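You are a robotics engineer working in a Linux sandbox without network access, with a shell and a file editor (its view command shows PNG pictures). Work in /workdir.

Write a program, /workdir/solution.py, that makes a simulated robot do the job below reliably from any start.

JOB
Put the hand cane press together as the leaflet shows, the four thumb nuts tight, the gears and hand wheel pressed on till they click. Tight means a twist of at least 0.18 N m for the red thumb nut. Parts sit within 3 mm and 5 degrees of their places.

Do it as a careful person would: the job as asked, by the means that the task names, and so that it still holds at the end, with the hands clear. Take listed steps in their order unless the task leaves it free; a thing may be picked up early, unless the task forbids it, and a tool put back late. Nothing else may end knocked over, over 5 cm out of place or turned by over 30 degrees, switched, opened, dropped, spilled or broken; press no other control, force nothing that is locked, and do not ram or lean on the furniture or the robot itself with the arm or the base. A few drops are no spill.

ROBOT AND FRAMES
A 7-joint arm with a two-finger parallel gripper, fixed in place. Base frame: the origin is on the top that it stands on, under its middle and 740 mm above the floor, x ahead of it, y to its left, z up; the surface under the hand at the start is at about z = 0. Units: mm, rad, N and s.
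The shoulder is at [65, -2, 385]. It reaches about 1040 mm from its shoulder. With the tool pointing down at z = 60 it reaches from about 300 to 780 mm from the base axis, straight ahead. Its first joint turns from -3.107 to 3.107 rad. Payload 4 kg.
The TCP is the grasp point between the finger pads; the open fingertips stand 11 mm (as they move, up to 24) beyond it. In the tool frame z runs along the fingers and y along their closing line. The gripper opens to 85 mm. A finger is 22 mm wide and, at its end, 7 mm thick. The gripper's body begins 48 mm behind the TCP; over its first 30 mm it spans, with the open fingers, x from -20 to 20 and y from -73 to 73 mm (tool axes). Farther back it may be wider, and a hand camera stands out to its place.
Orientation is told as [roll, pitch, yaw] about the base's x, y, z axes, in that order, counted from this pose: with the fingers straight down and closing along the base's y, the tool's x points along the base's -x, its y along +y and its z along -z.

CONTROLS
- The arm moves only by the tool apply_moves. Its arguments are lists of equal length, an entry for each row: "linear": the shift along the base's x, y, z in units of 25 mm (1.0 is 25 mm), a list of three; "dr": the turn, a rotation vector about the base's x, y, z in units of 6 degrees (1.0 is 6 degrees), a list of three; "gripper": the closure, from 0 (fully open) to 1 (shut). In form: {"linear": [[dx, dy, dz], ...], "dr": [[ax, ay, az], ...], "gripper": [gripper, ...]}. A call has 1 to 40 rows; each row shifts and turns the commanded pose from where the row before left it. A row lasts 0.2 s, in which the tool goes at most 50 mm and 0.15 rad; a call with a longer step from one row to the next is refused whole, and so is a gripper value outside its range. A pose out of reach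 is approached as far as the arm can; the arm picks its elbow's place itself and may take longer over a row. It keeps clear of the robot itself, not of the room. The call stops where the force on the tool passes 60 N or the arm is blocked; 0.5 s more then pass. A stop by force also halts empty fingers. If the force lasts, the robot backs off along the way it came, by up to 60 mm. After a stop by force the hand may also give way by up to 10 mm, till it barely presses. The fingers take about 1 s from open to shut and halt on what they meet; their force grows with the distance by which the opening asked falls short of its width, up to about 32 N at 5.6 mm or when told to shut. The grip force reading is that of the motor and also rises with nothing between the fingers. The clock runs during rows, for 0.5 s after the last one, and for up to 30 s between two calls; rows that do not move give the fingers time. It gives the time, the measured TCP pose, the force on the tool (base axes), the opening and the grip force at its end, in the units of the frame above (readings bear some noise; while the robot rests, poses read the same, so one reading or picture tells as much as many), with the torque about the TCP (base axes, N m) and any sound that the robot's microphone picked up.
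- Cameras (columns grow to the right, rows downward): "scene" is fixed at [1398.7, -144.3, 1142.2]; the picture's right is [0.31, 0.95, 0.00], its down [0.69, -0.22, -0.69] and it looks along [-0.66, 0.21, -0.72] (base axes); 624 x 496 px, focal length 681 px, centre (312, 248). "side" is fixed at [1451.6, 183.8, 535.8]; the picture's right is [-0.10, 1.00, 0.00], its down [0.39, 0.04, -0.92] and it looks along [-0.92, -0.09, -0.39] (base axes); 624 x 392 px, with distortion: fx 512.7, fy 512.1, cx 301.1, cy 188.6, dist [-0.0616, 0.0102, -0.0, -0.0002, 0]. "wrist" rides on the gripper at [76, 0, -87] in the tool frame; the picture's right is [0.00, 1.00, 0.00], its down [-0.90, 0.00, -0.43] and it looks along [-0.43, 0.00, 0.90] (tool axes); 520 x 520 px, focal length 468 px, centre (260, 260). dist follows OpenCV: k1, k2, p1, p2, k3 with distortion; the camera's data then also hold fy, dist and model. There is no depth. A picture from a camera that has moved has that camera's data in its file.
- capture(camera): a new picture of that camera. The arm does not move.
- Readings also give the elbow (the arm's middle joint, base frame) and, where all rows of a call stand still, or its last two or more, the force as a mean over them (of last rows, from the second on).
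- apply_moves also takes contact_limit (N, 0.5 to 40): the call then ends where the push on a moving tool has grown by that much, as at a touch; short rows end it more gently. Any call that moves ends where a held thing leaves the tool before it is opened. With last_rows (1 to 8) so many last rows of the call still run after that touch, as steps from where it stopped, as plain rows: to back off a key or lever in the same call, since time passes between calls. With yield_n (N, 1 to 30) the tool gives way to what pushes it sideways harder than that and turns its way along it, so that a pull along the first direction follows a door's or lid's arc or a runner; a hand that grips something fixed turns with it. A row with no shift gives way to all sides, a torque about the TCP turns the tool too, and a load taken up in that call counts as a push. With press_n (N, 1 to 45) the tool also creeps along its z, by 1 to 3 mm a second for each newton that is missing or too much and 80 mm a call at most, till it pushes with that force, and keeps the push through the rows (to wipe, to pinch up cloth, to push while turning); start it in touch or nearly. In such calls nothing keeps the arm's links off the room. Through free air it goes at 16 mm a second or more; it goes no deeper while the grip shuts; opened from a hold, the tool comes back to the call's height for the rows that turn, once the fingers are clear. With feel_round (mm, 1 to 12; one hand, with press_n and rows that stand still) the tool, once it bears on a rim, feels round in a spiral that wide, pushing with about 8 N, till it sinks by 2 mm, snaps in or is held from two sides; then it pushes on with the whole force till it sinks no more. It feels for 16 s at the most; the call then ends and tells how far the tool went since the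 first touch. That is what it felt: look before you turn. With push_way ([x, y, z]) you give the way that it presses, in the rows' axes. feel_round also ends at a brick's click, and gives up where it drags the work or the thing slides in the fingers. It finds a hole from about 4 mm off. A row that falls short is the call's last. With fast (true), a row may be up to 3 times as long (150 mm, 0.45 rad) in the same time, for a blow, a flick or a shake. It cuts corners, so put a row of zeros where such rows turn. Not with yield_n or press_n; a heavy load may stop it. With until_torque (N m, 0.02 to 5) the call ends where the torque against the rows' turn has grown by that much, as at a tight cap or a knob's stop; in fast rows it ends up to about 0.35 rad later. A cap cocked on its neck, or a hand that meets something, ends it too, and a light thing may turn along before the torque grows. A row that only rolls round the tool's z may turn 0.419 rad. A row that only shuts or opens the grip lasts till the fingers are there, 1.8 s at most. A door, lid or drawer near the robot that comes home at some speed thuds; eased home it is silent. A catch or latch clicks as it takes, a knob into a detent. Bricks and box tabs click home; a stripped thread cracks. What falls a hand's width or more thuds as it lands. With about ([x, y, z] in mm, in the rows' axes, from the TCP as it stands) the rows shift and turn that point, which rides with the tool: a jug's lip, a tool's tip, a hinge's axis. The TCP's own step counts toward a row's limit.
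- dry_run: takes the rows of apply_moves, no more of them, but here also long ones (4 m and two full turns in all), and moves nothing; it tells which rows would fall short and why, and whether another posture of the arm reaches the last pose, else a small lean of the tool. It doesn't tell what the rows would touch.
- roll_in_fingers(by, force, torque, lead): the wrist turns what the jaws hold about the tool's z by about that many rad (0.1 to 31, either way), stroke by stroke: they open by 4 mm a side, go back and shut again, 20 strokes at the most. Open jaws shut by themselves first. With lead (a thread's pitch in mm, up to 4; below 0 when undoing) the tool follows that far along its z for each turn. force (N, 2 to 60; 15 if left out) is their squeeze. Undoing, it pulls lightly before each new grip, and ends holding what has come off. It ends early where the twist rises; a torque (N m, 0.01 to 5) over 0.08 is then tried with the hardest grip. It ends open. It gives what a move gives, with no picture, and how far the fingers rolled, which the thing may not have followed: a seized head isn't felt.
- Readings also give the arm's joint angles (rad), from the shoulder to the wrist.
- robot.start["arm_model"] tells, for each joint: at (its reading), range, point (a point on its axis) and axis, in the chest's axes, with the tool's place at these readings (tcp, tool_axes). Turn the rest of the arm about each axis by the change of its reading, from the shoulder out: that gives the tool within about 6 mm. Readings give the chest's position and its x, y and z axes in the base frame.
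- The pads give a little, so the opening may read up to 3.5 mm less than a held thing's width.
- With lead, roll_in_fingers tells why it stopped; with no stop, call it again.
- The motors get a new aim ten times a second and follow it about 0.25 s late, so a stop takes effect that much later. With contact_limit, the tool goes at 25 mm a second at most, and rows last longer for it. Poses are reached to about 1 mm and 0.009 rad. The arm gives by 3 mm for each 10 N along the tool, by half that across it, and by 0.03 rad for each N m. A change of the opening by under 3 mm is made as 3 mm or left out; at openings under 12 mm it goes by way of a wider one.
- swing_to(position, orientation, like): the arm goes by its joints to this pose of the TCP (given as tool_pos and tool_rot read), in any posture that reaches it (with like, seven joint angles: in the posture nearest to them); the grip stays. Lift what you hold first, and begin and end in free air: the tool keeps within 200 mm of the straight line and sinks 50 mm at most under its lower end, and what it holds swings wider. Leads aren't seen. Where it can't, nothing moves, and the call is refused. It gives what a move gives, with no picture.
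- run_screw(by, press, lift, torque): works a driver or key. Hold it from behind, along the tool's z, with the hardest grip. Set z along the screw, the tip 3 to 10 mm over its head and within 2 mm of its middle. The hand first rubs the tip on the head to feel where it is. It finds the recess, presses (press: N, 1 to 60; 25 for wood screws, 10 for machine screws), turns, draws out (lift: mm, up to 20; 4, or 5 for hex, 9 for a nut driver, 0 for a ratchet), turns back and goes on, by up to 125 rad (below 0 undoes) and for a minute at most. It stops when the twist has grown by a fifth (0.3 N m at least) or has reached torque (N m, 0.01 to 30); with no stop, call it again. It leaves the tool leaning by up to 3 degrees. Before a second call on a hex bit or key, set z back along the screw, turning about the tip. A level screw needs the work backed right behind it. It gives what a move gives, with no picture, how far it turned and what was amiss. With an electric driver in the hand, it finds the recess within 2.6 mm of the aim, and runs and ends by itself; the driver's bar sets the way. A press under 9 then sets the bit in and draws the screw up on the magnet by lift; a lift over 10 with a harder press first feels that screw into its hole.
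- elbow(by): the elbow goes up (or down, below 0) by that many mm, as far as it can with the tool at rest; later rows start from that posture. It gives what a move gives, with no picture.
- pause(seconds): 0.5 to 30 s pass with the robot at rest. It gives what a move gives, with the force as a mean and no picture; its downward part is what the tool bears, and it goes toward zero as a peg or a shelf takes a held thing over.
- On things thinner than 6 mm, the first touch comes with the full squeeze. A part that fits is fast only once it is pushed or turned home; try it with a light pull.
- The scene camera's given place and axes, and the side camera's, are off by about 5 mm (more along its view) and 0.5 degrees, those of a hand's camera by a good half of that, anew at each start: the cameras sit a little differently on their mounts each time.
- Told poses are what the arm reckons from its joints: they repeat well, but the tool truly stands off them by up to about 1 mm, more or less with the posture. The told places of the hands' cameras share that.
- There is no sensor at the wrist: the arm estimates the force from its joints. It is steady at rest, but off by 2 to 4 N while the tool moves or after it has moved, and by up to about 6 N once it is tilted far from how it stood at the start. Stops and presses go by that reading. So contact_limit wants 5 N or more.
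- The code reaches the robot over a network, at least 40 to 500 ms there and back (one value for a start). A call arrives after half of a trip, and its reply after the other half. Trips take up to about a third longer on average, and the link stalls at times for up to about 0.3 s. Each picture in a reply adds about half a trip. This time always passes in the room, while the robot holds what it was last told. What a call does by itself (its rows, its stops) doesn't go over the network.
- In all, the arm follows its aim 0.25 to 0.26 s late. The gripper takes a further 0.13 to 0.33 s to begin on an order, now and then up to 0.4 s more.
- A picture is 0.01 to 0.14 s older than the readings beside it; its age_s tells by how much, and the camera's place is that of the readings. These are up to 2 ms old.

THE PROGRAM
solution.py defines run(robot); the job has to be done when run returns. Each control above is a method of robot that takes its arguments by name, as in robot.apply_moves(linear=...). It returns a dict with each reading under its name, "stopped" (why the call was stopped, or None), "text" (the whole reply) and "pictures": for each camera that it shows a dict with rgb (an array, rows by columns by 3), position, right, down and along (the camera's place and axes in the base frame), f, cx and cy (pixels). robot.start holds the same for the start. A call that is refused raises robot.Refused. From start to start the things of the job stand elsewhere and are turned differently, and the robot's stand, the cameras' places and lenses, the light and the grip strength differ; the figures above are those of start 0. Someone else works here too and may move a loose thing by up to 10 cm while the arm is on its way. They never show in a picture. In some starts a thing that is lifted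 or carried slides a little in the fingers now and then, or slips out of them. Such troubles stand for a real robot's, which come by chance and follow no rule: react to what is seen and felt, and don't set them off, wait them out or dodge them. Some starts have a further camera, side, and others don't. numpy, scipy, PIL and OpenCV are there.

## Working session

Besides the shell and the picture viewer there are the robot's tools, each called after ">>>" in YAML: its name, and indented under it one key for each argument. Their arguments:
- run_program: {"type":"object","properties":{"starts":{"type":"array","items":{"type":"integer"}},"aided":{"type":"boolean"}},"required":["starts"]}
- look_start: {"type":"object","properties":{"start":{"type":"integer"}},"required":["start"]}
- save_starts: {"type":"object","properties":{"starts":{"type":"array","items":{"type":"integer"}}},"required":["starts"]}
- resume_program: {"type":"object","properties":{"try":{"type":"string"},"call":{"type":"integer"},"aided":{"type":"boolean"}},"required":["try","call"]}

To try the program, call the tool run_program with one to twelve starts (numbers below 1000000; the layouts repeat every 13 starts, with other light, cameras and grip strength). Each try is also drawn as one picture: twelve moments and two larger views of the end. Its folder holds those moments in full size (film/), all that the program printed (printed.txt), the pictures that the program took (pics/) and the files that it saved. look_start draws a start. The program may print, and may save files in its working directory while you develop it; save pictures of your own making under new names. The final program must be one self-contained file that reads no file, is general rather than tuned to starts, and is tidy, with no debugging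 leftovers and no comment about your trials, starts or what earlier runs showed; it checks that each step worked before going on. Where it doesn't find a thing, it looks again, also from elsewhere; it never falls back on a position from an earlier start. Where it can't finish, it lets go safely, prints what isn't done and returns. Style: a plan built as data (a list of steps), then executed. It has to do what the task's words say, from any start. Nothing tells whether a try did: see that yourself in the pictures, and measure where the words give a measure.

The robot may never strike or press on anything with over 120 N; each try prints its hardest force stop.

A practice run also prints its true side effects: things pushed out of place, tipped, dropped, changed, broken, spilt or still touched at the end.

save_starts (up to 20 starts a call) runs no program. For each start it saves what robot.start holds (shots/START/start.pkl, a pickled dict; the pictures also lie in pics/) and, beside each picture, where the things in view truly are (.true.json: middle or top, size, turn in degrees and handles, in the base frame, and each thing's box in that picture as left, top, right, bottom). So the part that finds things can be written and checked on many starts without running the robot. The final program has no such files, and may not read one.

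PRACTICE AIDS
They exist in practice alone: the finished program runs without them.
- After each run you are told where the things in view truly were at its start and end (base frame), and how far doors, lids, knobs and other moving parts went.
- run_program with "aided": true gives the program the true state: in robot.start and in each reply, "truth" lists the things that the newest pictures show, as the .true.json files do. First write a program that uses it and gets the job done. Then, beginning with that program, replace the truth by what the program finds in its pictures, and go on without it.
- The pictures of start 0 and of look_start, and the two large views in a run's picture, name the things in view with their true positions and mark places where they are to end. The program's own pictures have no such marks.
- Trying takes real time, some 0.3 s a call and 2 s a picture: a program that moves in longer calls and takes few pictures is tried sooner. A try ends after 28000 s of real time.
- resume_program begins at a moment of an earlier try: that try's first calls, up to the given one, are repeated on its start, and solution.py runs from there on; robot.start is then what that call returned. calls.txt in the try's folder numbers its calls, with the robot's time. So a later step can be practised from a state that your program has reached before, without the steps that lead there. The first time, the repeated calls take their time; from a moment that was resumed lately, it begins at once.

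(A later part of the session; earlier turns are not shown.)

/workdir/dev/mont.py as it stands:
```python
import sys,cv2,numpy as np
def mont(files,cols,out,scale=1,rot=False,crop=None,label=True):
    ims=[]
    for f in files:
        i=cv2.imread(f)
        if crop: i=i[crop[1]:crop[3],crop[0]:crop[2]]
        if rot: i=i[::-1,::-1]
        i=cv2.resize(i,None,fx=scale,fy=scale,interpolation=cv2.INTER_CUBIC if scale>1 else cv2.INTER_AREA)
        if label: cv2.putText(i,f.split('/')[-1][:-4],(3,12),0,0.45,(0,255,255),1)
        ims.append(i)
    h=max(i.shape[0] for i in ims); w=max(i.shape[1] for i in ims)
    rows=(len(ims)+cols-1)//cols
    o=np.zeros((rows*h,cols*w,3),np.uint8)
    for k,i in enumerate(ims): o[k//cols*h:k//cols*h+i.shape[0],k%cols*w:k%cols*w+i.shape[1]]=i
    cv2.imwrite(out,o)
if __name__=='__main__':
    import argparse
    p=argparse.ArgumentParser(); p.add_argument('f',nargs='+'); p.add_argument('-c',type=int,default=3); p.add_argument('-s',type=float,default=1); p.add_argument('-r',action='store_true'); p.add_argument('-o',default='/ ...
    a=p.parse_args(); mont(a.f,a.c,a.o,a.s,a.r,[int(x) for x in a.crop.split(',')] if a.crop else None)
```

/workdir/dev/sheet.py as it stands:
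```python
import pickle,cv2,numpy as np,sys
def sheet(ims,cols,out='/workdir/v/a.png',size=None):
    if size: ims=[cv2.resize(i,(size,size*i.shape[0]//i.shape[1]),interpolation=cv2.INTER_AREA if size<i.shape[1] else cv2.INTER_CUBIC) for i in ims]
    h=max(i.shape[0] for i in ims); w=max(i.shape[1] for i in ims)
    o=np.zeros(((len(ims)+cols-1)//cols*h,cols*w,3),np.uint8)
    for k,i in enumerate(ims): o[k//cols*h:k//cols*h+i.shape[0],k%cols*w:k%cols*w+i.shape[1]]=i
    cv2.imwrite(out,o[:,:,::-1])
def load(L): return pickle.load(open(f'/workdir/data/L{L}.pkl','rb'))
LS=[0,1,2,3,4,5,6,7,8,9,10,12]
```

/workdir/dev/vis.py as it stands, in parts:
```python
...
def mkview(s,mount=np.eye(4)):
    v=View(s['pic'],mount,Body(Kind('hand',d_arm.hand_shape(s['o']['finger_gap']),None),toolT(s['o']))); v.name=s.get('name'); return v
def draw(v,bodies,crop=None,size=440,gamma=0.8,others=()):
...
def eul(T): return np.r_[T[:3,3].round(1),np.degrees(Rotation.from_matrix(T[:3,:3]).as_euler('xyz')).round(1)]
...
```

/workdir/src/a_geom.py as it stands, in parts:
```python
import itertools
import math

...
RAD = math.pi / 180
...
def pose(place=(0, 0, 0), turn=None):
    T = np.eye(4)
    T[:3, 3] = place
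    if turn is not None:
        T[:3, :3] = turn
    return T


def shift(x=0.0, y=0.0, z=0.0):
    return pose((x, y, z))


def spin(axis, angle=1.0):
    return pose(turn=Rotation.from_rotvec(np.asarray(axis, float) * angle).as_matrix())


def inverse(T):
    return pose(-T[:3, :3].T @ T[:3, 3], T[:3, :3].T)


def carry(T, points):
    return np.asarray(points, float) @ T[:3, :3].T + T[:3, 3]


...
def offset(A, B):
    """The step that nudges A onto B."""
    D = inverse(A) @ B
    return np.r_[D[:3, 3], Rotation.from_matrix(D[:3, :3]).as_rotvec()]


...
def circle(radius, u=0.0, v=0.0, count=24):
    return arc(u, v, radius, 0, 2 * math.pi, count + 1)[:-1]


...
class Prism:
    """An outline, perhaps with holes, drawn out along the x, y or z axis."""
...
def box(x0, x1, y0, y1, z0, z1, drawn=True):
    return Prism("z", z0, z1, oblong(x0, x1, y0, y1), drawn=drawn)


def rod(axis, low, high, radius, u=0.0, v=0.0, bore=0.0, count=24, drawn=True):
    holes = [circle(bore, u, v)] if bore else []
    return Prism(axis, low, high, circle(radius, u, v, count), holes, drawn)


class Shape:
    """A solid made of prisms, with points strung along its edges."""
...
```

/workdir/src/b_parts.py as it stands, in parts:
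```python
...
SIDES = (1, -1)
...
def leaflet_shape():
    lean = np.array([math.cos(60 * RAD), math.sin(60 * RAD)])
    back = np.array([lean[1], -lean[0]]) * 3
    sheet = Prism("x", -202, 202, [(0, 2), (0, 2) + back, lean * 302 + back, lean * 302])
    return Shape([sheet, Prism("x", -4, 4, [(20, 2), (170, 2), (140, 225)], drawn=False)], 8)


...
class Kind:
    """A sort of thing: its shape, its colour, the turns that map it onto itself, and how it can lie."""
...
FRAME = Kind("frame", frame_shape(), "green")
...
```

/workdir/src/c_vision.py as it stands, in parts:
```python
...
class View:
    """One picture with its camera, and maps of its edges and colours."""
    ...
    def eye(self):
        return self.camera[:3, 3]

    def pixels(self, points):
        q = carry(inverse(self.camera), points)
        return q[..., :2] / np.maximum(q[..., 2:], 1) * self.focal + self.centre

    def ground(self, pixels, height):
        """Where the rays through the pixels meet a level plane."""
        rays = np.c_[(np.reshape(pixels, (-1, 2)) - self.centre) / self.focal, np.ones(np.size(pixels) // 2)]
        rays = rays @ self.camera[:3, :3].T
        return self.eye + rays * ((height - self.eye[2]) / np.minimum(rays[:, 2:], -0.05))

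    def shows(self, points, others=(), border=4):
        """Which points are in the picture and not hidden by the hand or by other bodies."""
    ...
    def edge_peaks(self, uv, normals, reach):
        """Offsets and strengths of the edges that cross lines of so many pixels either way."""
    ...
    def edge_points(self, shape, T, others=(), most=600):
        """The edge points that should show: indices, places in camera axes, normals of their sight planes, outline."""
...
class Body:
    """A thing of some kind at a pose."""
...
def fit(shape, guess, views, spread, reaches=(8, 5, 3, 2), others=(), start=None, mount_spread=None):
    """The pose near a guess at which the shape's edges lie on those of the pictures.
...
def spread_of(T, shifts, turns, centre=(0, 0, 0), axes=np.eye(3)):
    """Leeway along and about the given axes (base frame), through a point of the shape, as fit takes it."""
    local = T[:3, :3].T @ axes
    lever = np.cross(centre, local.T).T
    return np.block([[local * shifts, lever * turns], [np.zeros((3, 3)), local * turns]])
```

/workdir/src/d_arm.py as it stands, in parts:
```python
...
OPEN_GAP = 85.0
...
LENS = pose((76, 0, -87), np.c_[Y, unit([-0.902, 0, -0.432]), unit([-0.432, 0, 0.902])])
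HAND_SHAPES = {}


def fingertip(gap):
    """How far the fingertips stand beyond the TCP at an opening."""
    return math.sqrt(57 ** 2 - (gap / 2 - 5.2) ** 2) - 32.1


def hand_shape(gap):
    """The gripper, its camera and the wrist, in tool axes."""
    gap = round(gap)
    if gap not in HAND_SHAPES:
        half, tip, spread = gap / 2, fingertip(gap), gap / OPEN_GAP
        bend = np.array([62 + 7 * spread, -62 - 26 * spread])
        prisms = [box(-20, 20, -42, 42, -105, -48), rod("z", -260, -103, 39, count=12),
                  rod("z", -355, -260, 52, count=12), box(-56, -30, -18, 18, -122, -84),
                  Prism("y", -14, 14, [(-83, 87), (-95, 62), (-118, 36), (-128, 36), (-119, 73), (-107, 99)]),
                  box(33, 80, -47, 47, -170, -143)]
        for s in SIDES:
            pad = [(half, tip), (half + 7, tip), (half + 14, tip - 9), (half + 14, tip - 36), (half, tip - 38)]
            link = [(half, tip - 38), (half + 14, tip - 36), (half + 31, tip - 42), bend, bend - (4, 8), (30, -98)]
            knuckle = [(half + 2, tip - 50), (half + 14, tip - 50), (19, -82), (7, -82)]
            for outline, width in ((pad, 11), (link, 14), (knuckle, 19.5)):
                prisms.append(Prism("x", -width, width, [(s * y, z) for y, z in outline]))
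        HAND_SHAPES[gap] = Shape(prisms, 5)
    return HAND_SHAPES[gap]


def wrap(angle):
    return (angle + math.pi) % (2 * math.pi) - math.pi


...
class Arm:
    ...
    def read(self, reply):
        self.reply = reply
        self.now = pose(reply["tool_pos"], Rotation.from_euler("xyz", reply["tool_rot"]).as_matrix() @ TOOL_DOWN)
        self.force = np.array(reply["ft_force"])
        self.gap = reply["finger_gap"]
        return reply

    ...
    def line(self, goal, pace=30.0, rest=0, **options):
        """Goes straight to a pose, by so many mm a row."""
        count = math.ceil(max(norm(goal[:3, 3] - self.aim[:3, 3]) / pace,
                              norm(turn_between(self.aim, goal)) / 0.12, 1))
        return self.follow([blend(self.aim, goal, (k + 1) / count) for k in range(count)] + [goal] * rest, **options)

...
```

```bash
cd /workdir && python3 - <<'E'
s=open('src/d_arm.py').read()
a=s.index('def hand_shape(gap):'); b=s.index('def wrap(')
s=s[:a]+'''@functools.lru_cache(None)
def fingers(gap):
    """The two fingers at an opening, in tool axes."""
    half, tip, spread = gap / 2, fingertip(gap), gap / OPEN_GAP
    bend = np.array([62 + 7 * spread, -62 - 26 * spread])
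    pad = [(half, tip), (half + 7, tip), (half + 14, tip - 9), (half + 14, tip - 36), (half, tip - 38)]
    link = [(half, tip - 38), (half + 14, tip - 36), (half + 31, tip - 42), bend, bend - (4, 8), (30, -98)]
    knuckle = [(half + 2, tip - 50), (half + 14, tip - 50), (19, -82), (7, -82)]
    prisms = [Prism("x", -width, width, [(s * y, z) for y, z in outline])
              for outline, width in ((pad, 11), (link, 14), (knuckle, 19.5)) for s in SIDES]
    return Kind("fingers", Shape(prisms, 3), "black")


PALM = Shape([box(-20, 20, -42, 42, -105, -48), rod("z", -260, -103, 39, count=12),
              rod("z", -355, -260, 52, count=12), box(-56, -30, -18, 18, -122, -84),
              Prism("y", -14, 14, [(-83, 87), (-95, 62), (-118, 36), (-128, 36), (-119, 73), (-107, 99)]),
              box(33, 80, -47, 47, -170, -143)], 8)


'''+s[b:]
s=s.replace("HAND_SHAPES = {}\n","")
open('src/d_arm.py','w').write(s)
s=open('src/a_geom.py').read().replace("import itertools\n","import functools\nimport itertools\n"); open('src/a_geom.py','w').write(s)
s=open('dev/vis.py').read().replace("Kind('hand',d_arm.hand_shape(s['o']['finger_gap']),None)","d_arm.fingers(round(s['o']['finger_gap']))"); open('dev/vis.py','w').write(s)
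E
cat > dev/t_cal.py <<'E'
import sys; sys.path.insert(0,'/workdir/dev')
from vis import *
out={}; ims=[]
for L in LS:
    d=load(L); fr=d['truth'][0]; T0=shift(*fr['centre'][:2])@spin(Z,fr['yaw']*RAD)
    vs=[mkview(s) for s in d['shots'] if s['name'][0]=='f']
    t=time.time()
    G=T0@shift(3,-3)@spin(Z,0.02)
    T=fit(FRAME.shape,G,vs,spread_of(G,[10,10,.3],[.001,.001,.1]),(14,10,7,5,3,2,2),mount_spread=[3,3,3,.006,.006,.006])
    m=inverse(vs[0].told)@vs[0].camera; out[L]=(m,T)
    res=[offset(T,fit(FRAME.shape,T,[v],spread_of(T,[1,1,1],[.002,.002,.003]),(3,2)))[:3].round(1) for v in vs]
    print(L,offset(T0,T).round(3)[[0,1,2,5]],offset(np.eye(4),m).round(4),*res,round(time.time()-t,2))
    if L in(2,): ims+=[draw(v,[Body(FRAME,T)],size=600) for v in vs]
pickle.dump(out,open('/workdir/data/mounts.pkl','wb')); sheet(ims,3)
E
python3 dev/t_cal.py
```

```text
0 [ 0.346  0.908 -0.027  0.012] [-0.3114  0.0249 -2.7578 -0.003  -0.0013 -0.0001] [0.1 0.1 0.1] [-0.2  0.1 -0.1] [ 0.1 -0.1 -0.1] 0.13
1 [-0.094  0.533 -0.044  0.006] [-0.0426 -0.3122 -5.3619 -0.0035 -0.0002 -0.0002] [-0.1  0.1 -0.3] [0.1 0.  0.1] [-0.1  0.1  0.1] 0.14
2 [-1.273 -0.449  0.013 -0.001] [ 1.0737  1.5181  2.5455 -0.0017 -0.0017 -0.0015] [ 0.2 -0.2 -0.6] [0.  0.1 0.7] [ 0.2 -0.1 -0. ] 0.12
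3 [ 0.108  0.059 -0.038  0.004] [ 0.3214 -2.5503 -5.3911  0.0015  0.0014  0.0004] [ 0.1 -0.1 -0.3] [0.  0.  0.2] [-0.   0.  -0.2] 0.12
4 [-0.331 -0.113 -0.02  -0.   ] [-0.7845 -0.4188 -2.4318  0.0005 -0.0014 -0.0002] [-0.1 -0.1  0.1] [-0.   0.  -0.2] [-0.1 -0.   0.1] 0.13
5 [-0.45   0.28   0.015 -0.002] [-0.824  -0.0158  1.5783 -0.0026 -0.0003  0.0003] [-0.1  0.1 -0.6] [-0.1 -0.   0.6] [-0.1  0.1  0.4] 0.12
6 [-0.746  0.946 -0.01  -0.013] [-3.1214 -1.635  -1.9885  0.0007  0.003   0.0033] [-0.   0.2 -0.6] [-0.2 -0.1  0.4] [-0.1  0.   0.3] 0.12
7 [ 0.175  0.287 -0.041 -0.003] [-0.4474  0.341  -3.9681  0.0039  0.0008  0.0006] [ 0.1 -0.1  0.4] [-0.   0.2 -0.6] [ 0.1 -0.   0.1] 0.12
8 [-0.475  0.51  -0.084  0.006] [-3.4113 -0.7027 -8.7992  0.0001  0.0022  0.0035] [ 0.4 -0.3 -0.9] [-0.1  0.1  0.4] [ 0.2 -0.1  0.1] 0.13
9 [-0.857  1.633 -0.019 -0.011] [ 1.9537 -0.4728 -3.035   0.0021  0.0006 -0.0012] [-0.4  0.2 -0.4] [-0.2 -0.3 -0.2] [0.1 0.1 0.5] 0.12
10 [ 0.016 -0.037 -0.009  0.01 ] [-1.2849 -0.8996 -1.3989  0.001  -0.0015  0.0002] [-0.1 -0.   0.1] [-0.  -0.1 -0.1] [-0.  -0.  -0.1] 0.12
12 [-0.69  -0.166 -0.011 -0.   ] [-1.1382  3.1189  0.1581 -0.0033  0.0024  0.0017] [-0.1 -0.1 -0.2] [-0.2  0.1  0.2] [-0.  -0.   0.1] 0.12
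```

View /workdir/v/a.png

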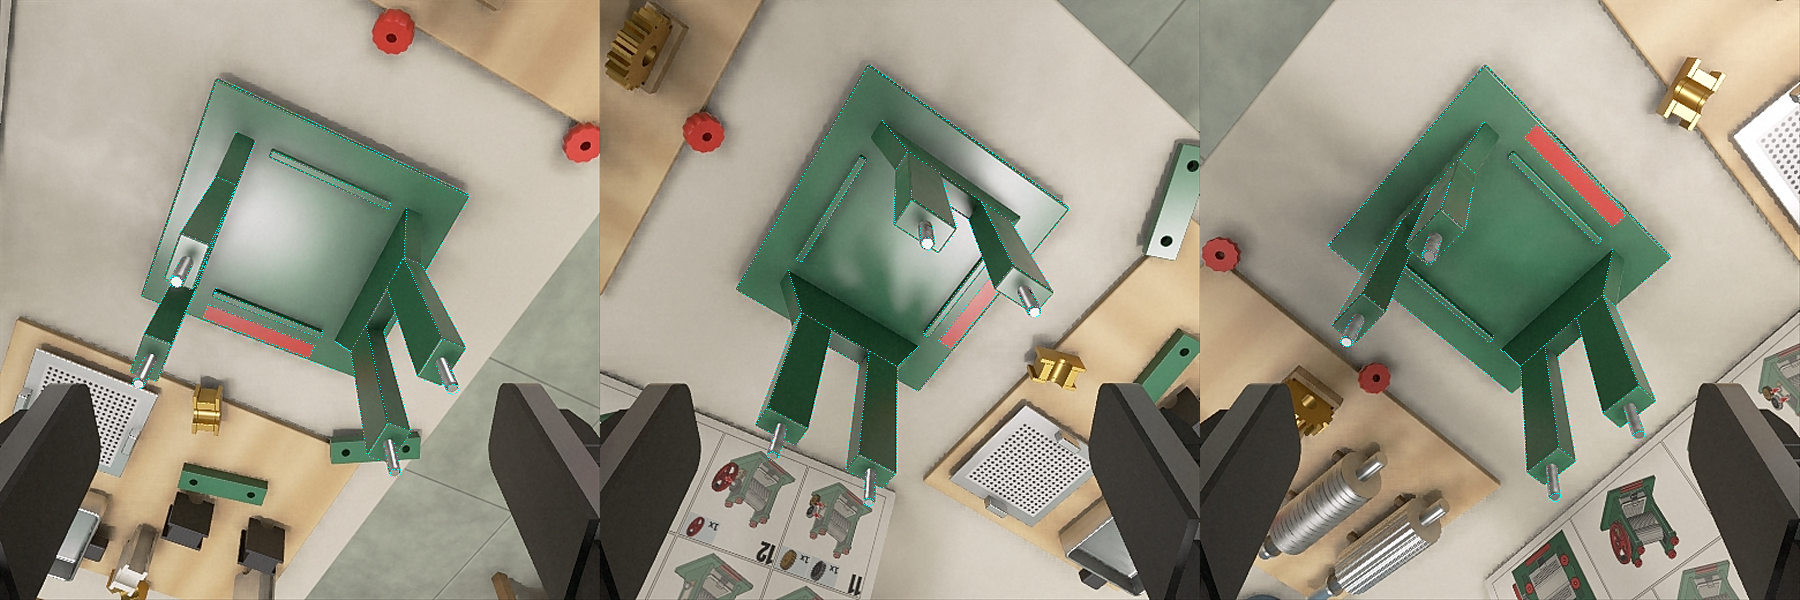

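```bash
cd /workdir && cat > dev/t_ortho.py <<'E'
import sys; sys.path.insert(0,'/workdir/dev')
from vis import *
M=pickle.load(open('/workdir/data/mounts.pkl','rb'))
d=load(1); ims=[]
def ortho(v,x0,x1,y0,y1,z,sc=1.6):
    xs=np.arange(x0,x1,1/sc); ys=np.arange(y1,y0,-1/sc); P=np.stack([*np.meshgrid(xs,ys),np.full((len(ys),len(xs)),z)],-1)
    im=cv2.remap(v.rgb,v.pixels(P).astype(np.float32),None,cv2.INTER_LINEAR).astype(np.uint8)
    for x in range(-1000,1000,50):
        if x0<x<x1: cv2.line(im,(int((x-x0)*sc),0),(int((x-x0)*sc),8),(0,0,255)); cv2.putText(im,str(x),(int((x-x0)*sc),18),0,.4,(0,0,255))
        if y0<x<y1: cv2.line(im,(0,int((y1-x)*sc)),(8,int((y1-x)*sc)),(0,0,255)); cv2.putText(im,str(x),(8,int((y1-x)*sc)),0,.4,(0,0,255))
    return im
S={s['name']:mkview(s,M[1][0]) for s in d['shots']}
sheet([ortho(S['b1a'],-170,330,-520,-90,8),ortho(S['b2a'],450,950,-520,-90,8)],2)
E
python3 dev/t_ortho.py; python3 dev/mont.py shots/1/pics/*scene.png shots/5/pics/*scene.png shots/3/pics/*scene.png -c 3 -o v/b.png
```

```text
(no output)
```

View /workdir/v/a.png

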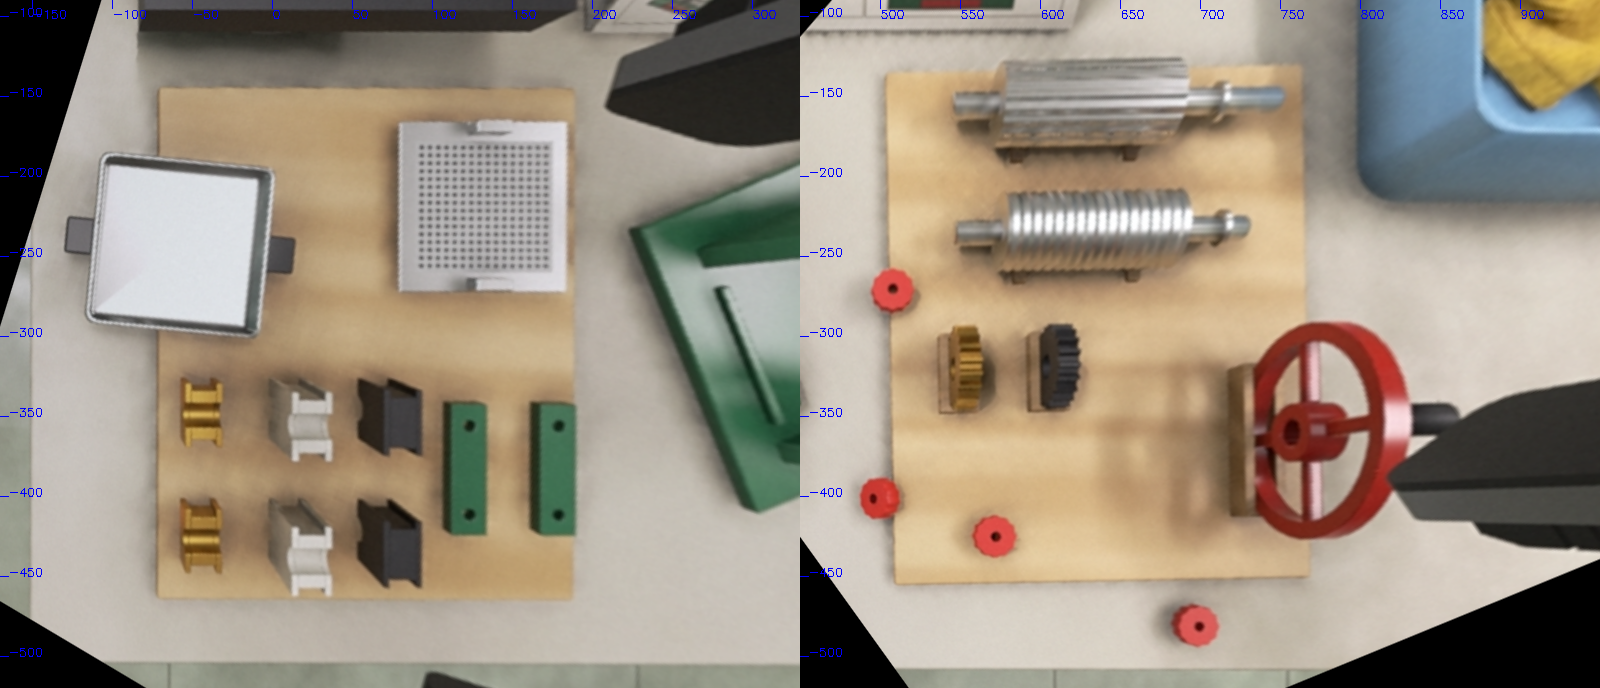

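View /workdir/v/b.png

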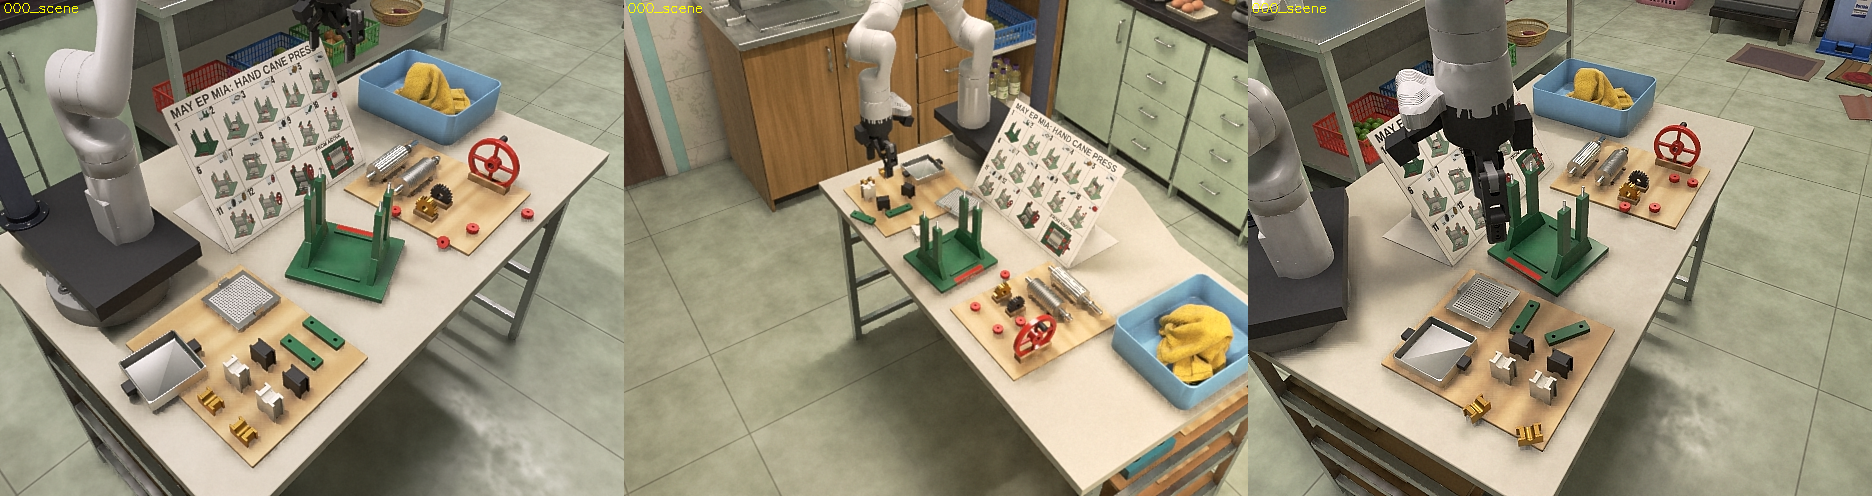

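```bash
cd /workdir && cat > dev/t_meas.py <<'E'
import sys; sys.path.insert(0,'/workdir/dev')
from vis import *
from scipy.optimize import minimize
M=pickle.load(open('/workdir/data/mounts.pkl','rb'))
def scene(L):
    d=load(L); v=View(d['start']['pictures']['scene']); T=M[L][1]
    return v,d
v,d=scene(1)
for z in (80,90,100): print(z,v.ground([(358,73),(412,48),(503,82),(457,120)],z).round()[:,:2].tolist())
print(v.ground([(450,147),(228,255),(172,213)],0).round())
for z in (250,265): print(z,v.ground([(159,106),(318,37)],z).round().tolist())
def rrect(a,b,r): return [p for k,(s,t) in enumerate([(1,1),(-1,1),(-1,-1),(1,-1)]) for p in arc(s*(a-r),t*(b-r),r,k*math.pi/2,(k+1)*math.pi/2,5)]
tub=Kind('t',Shape([Prism('z',0,90,rrect(115,155,28),[rrect(110,150,24)])],8),'blue')
lf=Kind('l',leaflet_shape(),'white')
bs=[Body(tub,shift(915,-60)),Body(lf,shift(430,-110))]
S={s['name']:mkview(s,M[1][0]) for s in d['shots']}
sheet([draw(v,bs,size=1100),draw(S['b2b'],bs,size=700)],2)
E
python3 dev/t_meas.py
```

```text
80 [[804.0, 4.0], [998.0, -38.0], [1026.0, -311.0], [812.0, -301.0]]
90 [[792.0, -4.0], [984.0, -46.0], [1012.0, -316.0], [800.0, -306.0]]
100 [[780.0, -13.0], [970.0, -54.0], [997.0, -320.0], [788.0, -311.0]]
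[[ 803. -306.   -0.]
 [ 185. -126.    0.]
 [ 183.   61.    0.]]
250 [[247.0, 98.0, 250.0], [652.0, 18.0, 250.0]]
265 [[237.0, 80.0, 265.0], [633.0, 2.0, 265.0]]
```

View /workdir/v/a.png

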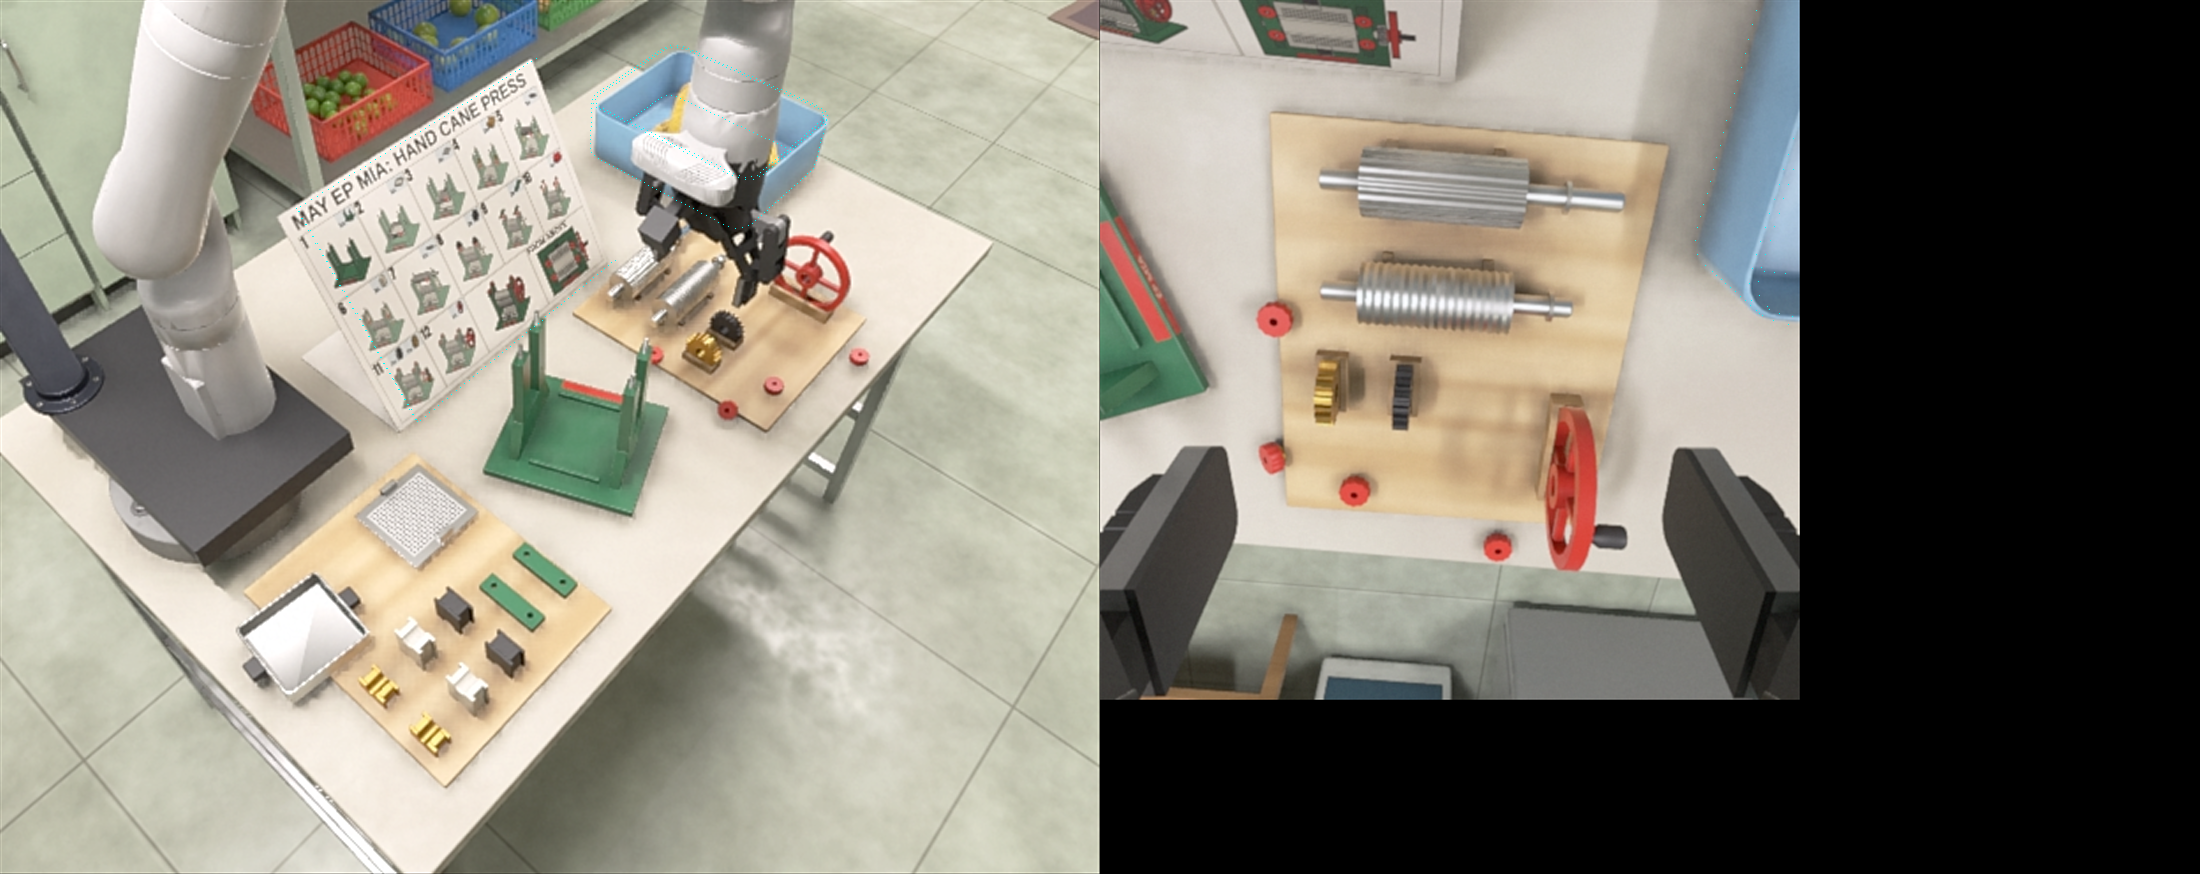

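```bash
cd /workdir && cat > dev/t_meas.py <<'E'
import sys; sys.path.insert(0,'/workdir/dev')
from vis import *
M=pickle.load(open('/workdir/data/mounts.pkl','rb'))
def rrect(a,b,r): return [p for k,(s,t) in enumerate([(1,1),(-1,1),(-1,-1),(1,-1)]) for p in arc(s*(a-r),t*(b-r),r,k*math.pi/2,(k+1)*math.pi/2,5)]
def sup(shape,T,vs):
    tot=[]
    for v in vs:
        k,q,pl,ol=v.edge_points(shape,T)
        if len(k)<5: continue
        s,g=v.edge_peaks(q[:,:2]/q[:,2:]*v.focal+v.centre,pl[:,:2],4); tot.append((g*np.exp(-.5*(s/1.2)**2)).max(1))
    return np.concatenate(tot).mean()
def tub(a=115,b=155,h=90,r=28): return Shape([Prism('z',0,h,rrect(a,b,r),[rrect(a-5,b-5,r-4)])],8)
def leaf(w=215,y=152,z=265,f=180):
    return Shape([Prism('x',-w,w,[(0,0),(f,0),(f,2),(3,2),(y+2,z-1),(y,z)])],8)
sets=[]
for L in (1,10,5,8,2):
    d=load(L); sv=View(d['start']['pictures']['scene'])
    # align scene camera on the frame and boards
    rs=[t for t in d['truth'] if 'grooved' in t['name']][0]; TT=shift(*rs['centre'][:2])@spin(Z,(rs['yaw']-90)*RAD)
    vs=[mkview(s,M[L][0]) for s in d['shots'] if s['name'][0] in 'bf']
    sets.append((sv,vs,TT))
ims=[]
for f,par,G0 in ((tub,dict(a=115,b=155,h=90,r=28),shift(286,183)),(leaf,dict(w=215,y=152,z=265,f=180),shift(-220,130))):
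    Ts=[[TT@G0,TT@G0] for _,_,TT in sets]
    def ev(par,keep=False,reach=(4,2)):
        sh=f(**par); e=0
        for i,(sv,vs,TT) in enumerate(sets):
            for j,vv in enumerate(([sv],vs)):
                G=Ts[i][j]; T=fit(sh,G,vv,spread_of(G,[30,30,3 if j==0 else .3],[.003,.003,.1]),reach); e+=sup(sh,T,vv)
                if keep: Ts[i][j]=T
        return e
    best=ev(par,True,(20,14,10,7,4,2))
    for st in (8,8,4,4,2):
        for k in par:
            for sg in (1,-1):
                p={**par,k:par[k]+sg*st}; e=ev(p,False,(6,3))
                if e>best: best=e; par=p; ev(par,True,(6,3)); break
    print(par,best/10,[eul(inverse(s[2])@T[1])[[0,1,5]] for s,T in zip(sets,Ts)],[eul(inverse(s[2])@T[0])[[0,1,5]] for s,T in zip(sets,Ts)])
    ims+=[draw(s[0],[Body(Kind('',f(**par),''),T[0])],crop=Body(Kind('',f(**par),''),T[0]),size=380) for s,T in zip(sets,Ts)]
sheet(ims,5)
E
time python3 dev/t_meas.py
```

```text
{'a': 119, 'b': 155, 'h': 82, 'r': 26} 0.5236167902066716 [array([293.3, 184.7,  -0.2]), array([285.7, 202.8,   1.5]), array([287.3, 196.6,  -0.2]), array([316.4, 165.7,  -6.2]), array([283.3, 203. ,   1.4])] [array([318.2, 195.2,   0.2]), array([264.9, 221.3,   0.2]), array([314.5, 204.3,   0.7]), array([345.6, 172.9,  -5.8]), array([259.1, 212.1,   1.7])]
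{'w': 219, 'y': 156, 'z': 271, 'f': 194} 0.40262224811856406 [array([-212.2,  137.7,    0.7]), array([-210.8,  132.5,  -11.9]), array([-223.3,  122.9,    4. ]), array([-201.2,  140.9,   -4.4]), array([-228.9,  127.6,   -7.8])] [array([-192.5,  163.6,    0.2]), array([-267. ,  166.8,  -11.3]), array([-232.3,  118.8,    4.3]), array([-217.4,  146.6,   -2.1]), array([-267.6,  185.4,    9.6])]
real	0m7.767s
user	0m7.807s
sys	0m0.168s
```

View /workdir/v/a.png

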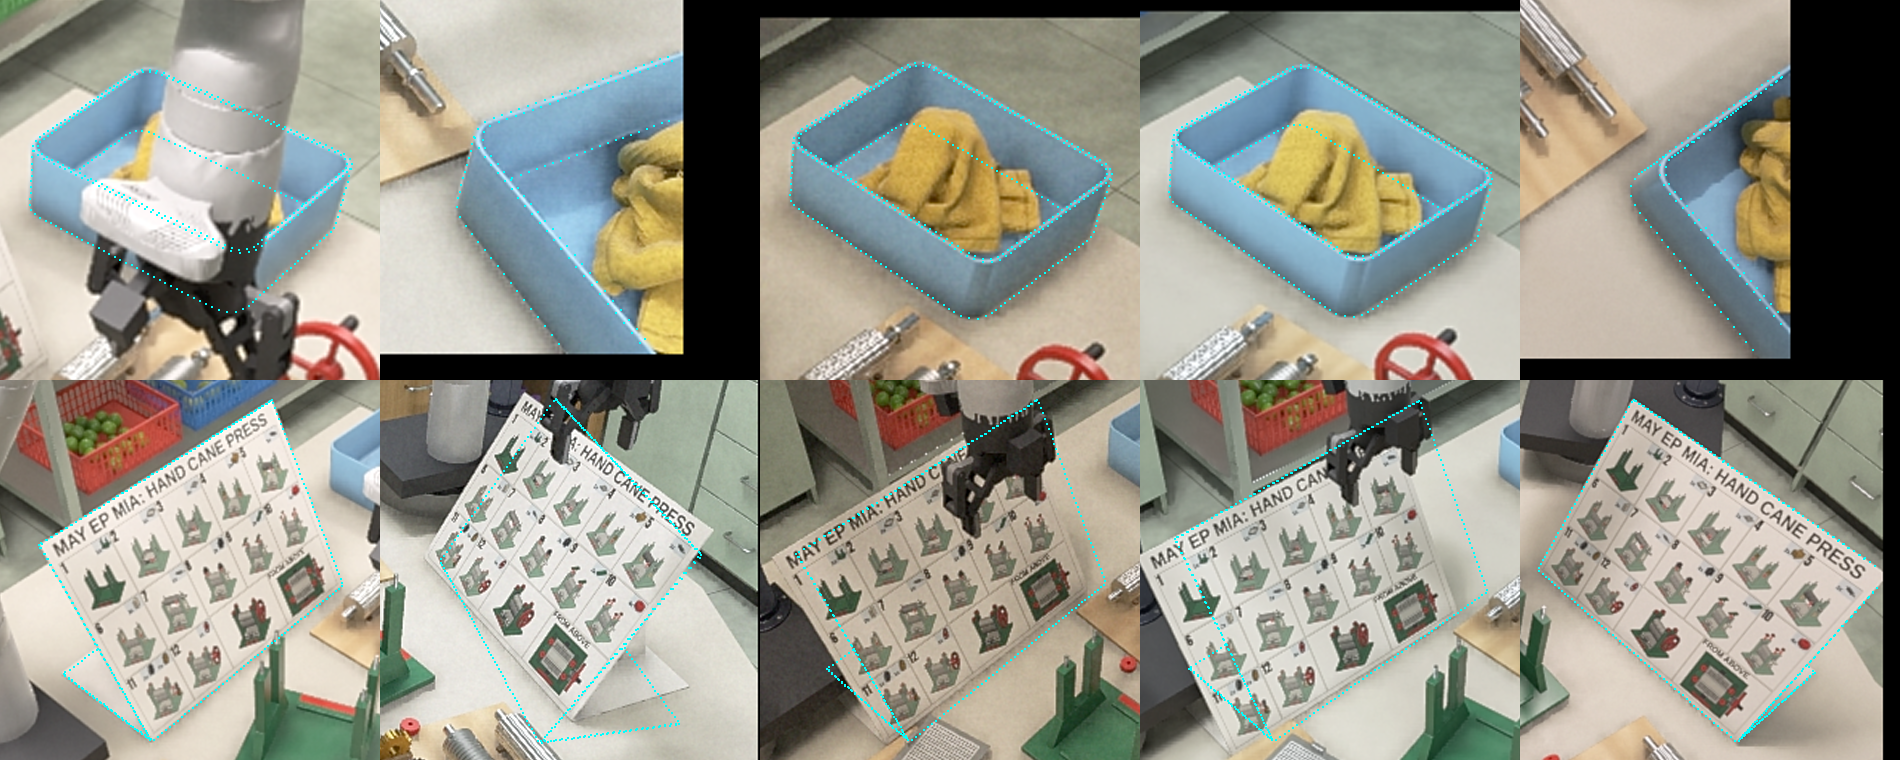

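```bash
cd /workdir
cat > dev/t_col.py <<'E'
import sys; sys.path.insert(0,'/workdir/dev')
from vis import *
M=pickle.load(open('/workdir/data/mounts.pkl','rb'))
pts={}
def samp(v,P):
    P=P[v.shows(P)]; uv=v.pixels(P).round().astype(int); return v.rgb[uv[:,1],uv[:,0]]
def feat(c,w): c=np.log((c+8)/(w+8)); return np.c_[c[:,0]-c[:,1],c[:,1]-c[:,2],c[:,1]]
rng=np.random.default_rng(0)
for L in LS:
    d=load(L); T=M[L][1]; vs=[mkview(s,M[L][0]) for s in d['shots']]
    ring=carry(T,np.c_[np.array(circle(150,count=200)),np.zeros(200)])
    ws=[np.median(samp(v,ring),0) for v in vs if v.name[0]=='f']; w=np.mean(ws,0)
    sv=View(d['start']['pictures']['scene']); 
    print(L,np.round(ws).tolist(),np.median(samp(sv,ring),0))
    rs=[t for t in d['truth'] if 'grooved' in t['name']][0]; TT=shift(*rs['centre'][:2])@spin(Z,(rs['yaw']-90)*RAD)
    for v in vs:
        def add(n,P):
            c=samp(v,P)
            if len(c): pts.setdefault(n,[]).append(feat(c,w))
        if v.name[0]=='b':
            add('wood',carry(TT,rng.uniform([-110,-200,8],[20,-110,8],(100,3))))
            add('blue',carry(TT,rng.uniform([185,80,70],[200,150,70],(30,3))))
            add('table',ring[::3])
        for t in d['truth'][1:]:
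            n={'steel':'pan','pulp':'sieve','grooved':'roller','fluted':'roller'}.get(t['name'].split()[0],t['name'].split()[0])
            if v.name[0] in 'bp' and (t['tilt'] in(0,90)):
                add(n,carry(pose(t['centre'])@spin(Z,t['yaw']*RAD),rng.uniform(-.3,.3,(30,3))*([25,90,25] if n=='roller' else t['size'])))
import matplotlib; matplotlib.use('Agg'); import matplotlib.pyplot as plt
fig,ax=plt.subplots(1,2,figsize=(16,8))
col=dict(wood='orange',table='tan',blue='b',pan='c',sieve='teal',roller='gray',bronze='y',white='m',black='k',green='g',red='r')
for n,p in pts.items():
    p=np.vstack(p); print(n,*[np.percentile(p[:,i],[5,25,50,75,95]).round(2) for i in range(3)]); p=p[rng.permutation(len(p))[:1200]]
    ax[0].plot(p[:,0],p[:,1],'.',c=col[n],ms=2); ax[1].plot(p[:,1],p[:,2],'.',c=col[n],ms=2)
for a in ax: a.grid()
plt.tight_layout(); plt.savefig('/workdir/v/a.png',dpi=80)
E
python3 dev/t_col.py
```

```text
0 [[200.0, 190.0, 171.0], [190.0, 180.0, 160.0], [198.0, 192.0, 174.0]] [196.5 182.  157.5]
1 [[207.0, 198.0, 187.0], [203.0, 196.0, 186.0], [212.0, 204.0, 193.0]] [227. 215. 196.]
2 [[186.0, 177.0, 162.0], [176.0, 168.0, 151.0], [184.0, 176.0, 157.0]] [202. 185. 165.]
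3 [[206.0, 184.0, 156.0], [172.0, 154.0, 128.0], [180.0, 158.0, 130.0]] [176.5 162.  134. ]
4 [[176.0, 170.0, 161.0], [176.0, 170.0, 161.0], [171.0, 166.0, 156.0]] [201. 188. 172.]
5 [[178.0, 165.0, 140.0], [154.0, 143.0, 120.0], [152.0, 142.0, 121.0]] [185.  168.5 142. ]
6 [[186.0, 176.0, 162.0], [208.0, 196.0, 180.0], [198.0, 188.0, 173.0]] [226. 224. 213.]
7 [[188.0, 183.0, 174.0], [196.0, 190.0, 180.0], [183.0, 177.0, 168.0]] [191.5 183.  174. ]
8 [[216.0, 206.0, 186.0], [210.0, 202.0, 180.0], [166.0, 152.0, 132.0]] [204. 199. 186.]
9 [[216.0, 183.0, 155.0], [231.0, 195.0, 167.0], [206.0, 176.0, 150.0]] [211.  196.5 179. ]
10 [[186.0, 179.0, 174.0], [189.0, 182.0, 178.0], [177.0, 171.0, 166.0]] [224. 221. 213.]
12 [[202.0, 194.0, 175.0], [210.0, 203.0, 183.0], [206.0, 197.0, 177.0]] [204. 200. 180.]Traceback (most recent call last):
  File "/workdir/dev/t_col.py", line 28, in <module>
    import matplotlib; matplotlib.use('Agg'); import matplotlib.pyplot as plt
    ^^^^^^^^^^^^^^^^^
ModuleNotFoundError: No module named 'matplotlib'
```

```bash
cd /workdir && python3 - <<'E'
s=open('dev/t_col.py').read()
s=s[:s.index('import matplotlib')].replace("    print(L,np.round(ws)","    #print(L,np.round(ws)")+'''
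im=np.full((700,1400,3),255,np.uint8)
col=dict(wood=(255,140,0),table=(190,160,120),blue=(0,0,255),pan=(0,200,200),sieve=(0,120,120),roller=(128,128,128),bronze=(200,200,0),white=(255,0,255),black=(0,0,0),green=(0,160,0),red=(255,0,0))
A=lambda x,y:(int(300+x*200),int(500-y*300)); B=lambda x,y:(int(900+x*300),int(120-y*220))
for t in np.arange(-2.5,2.1,.5):
    cv2.line(im,A(t,-1),A(t,2),(220,)*3);cv2.line(im,A(-1.5,t),A(2,t),(220,)*3); cv2.line(im,B(-.6,t),B(2,t),(220,)*3)
    if t>-1: cv2.line(im,B(t,-3),B(t,1),(220,)*3)
for n,p in pts.items():
    p=np.vstack(p); print(n,*[np.percentile(p[:,i],[5,25,50,75,95]).round(2) for i in range(3)]); p=p[rng.permutation(len(p))[:1000]]
    for q in p: cv2.circle(im,A(q[0],q[1]),1,col[n],-1); cv2.circle(im,B(q[1],q[2]),1,col[n],-1)
sheet([im],1)
'''
open('dev/t_col.py','w').write(s)
E
python3 dev/t_col.py
```

```text
table [-0.04 -0.01 -0.    0.    0.13] [-0.03 -0.01  0.    0.01  0.21] [-0.35 -0.08 -0.    0.06  0.18]
pan [-0.11 -0.06 -0.05 -0.04 -0.02] [-0.14 -0.09 -0.07 -0.05 -0.03] [-0.42 -0.17  0.08  0.24  0.38]
sieve [-0.06 -0.05 -0.04 -0.03 -0.01] [-0.12 -0.09 -0.07 -0.06 -0.04] [-0.92 -0.19  0.04  0.19  0.31]
bronze [0.08 0.19 0.24 0.33 0.43] [0.44 0.59 0.71 0.96 1.35] [-1.26 -0.97 -0.63 -0.26  0.16]
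white [-0.04 -0.02 -0.01  0.04  0.08] [-0.07 -0.03 -0.    0.07  0.11] [-0.69 -0.41 -0.13  0.09  0.28]
black [-0.05 -0.03 -0.02  0.07  0.13] [-0.12 -0.1  -0.08  0.08  0.17] [-1.74 -1.44 -1.1  -0.86 -0.64]
green [-0.65 -0.6  -0.52 -0.37 -0.1 ] [-0.05  0.13  0.2   0.23  0.26] [-0.95 -0.65 -0.47 -0.32  0.07]
wood [0.08 0.1  0.12 0.15 0.78] [0.11 0.19 0.21 0.23 0.27] [-0.95 -0.21 -0.11 -0.03  0.04]
roller [-0.07 -0.05 -0.04 -0.03  0.01] [-0.11 -0.08 -0.05 -0.03 -0.  ] [-0.71 -0.51 -0.29 -0.    0.3 ]
red [0.59 0.85 0.99 1.13 1.38] [-0.08 -0.04  0.    0.05  0.23] [-2.5  -1.18 -1.02 -0.85 -0.63]
blue [-0.34 -0.25 -0.02  0.14  0.18] [-0.26 -0.25  0.15  0.65  0.74] [-1.09 -0.41 -0.28 -0.05  0.07]
```

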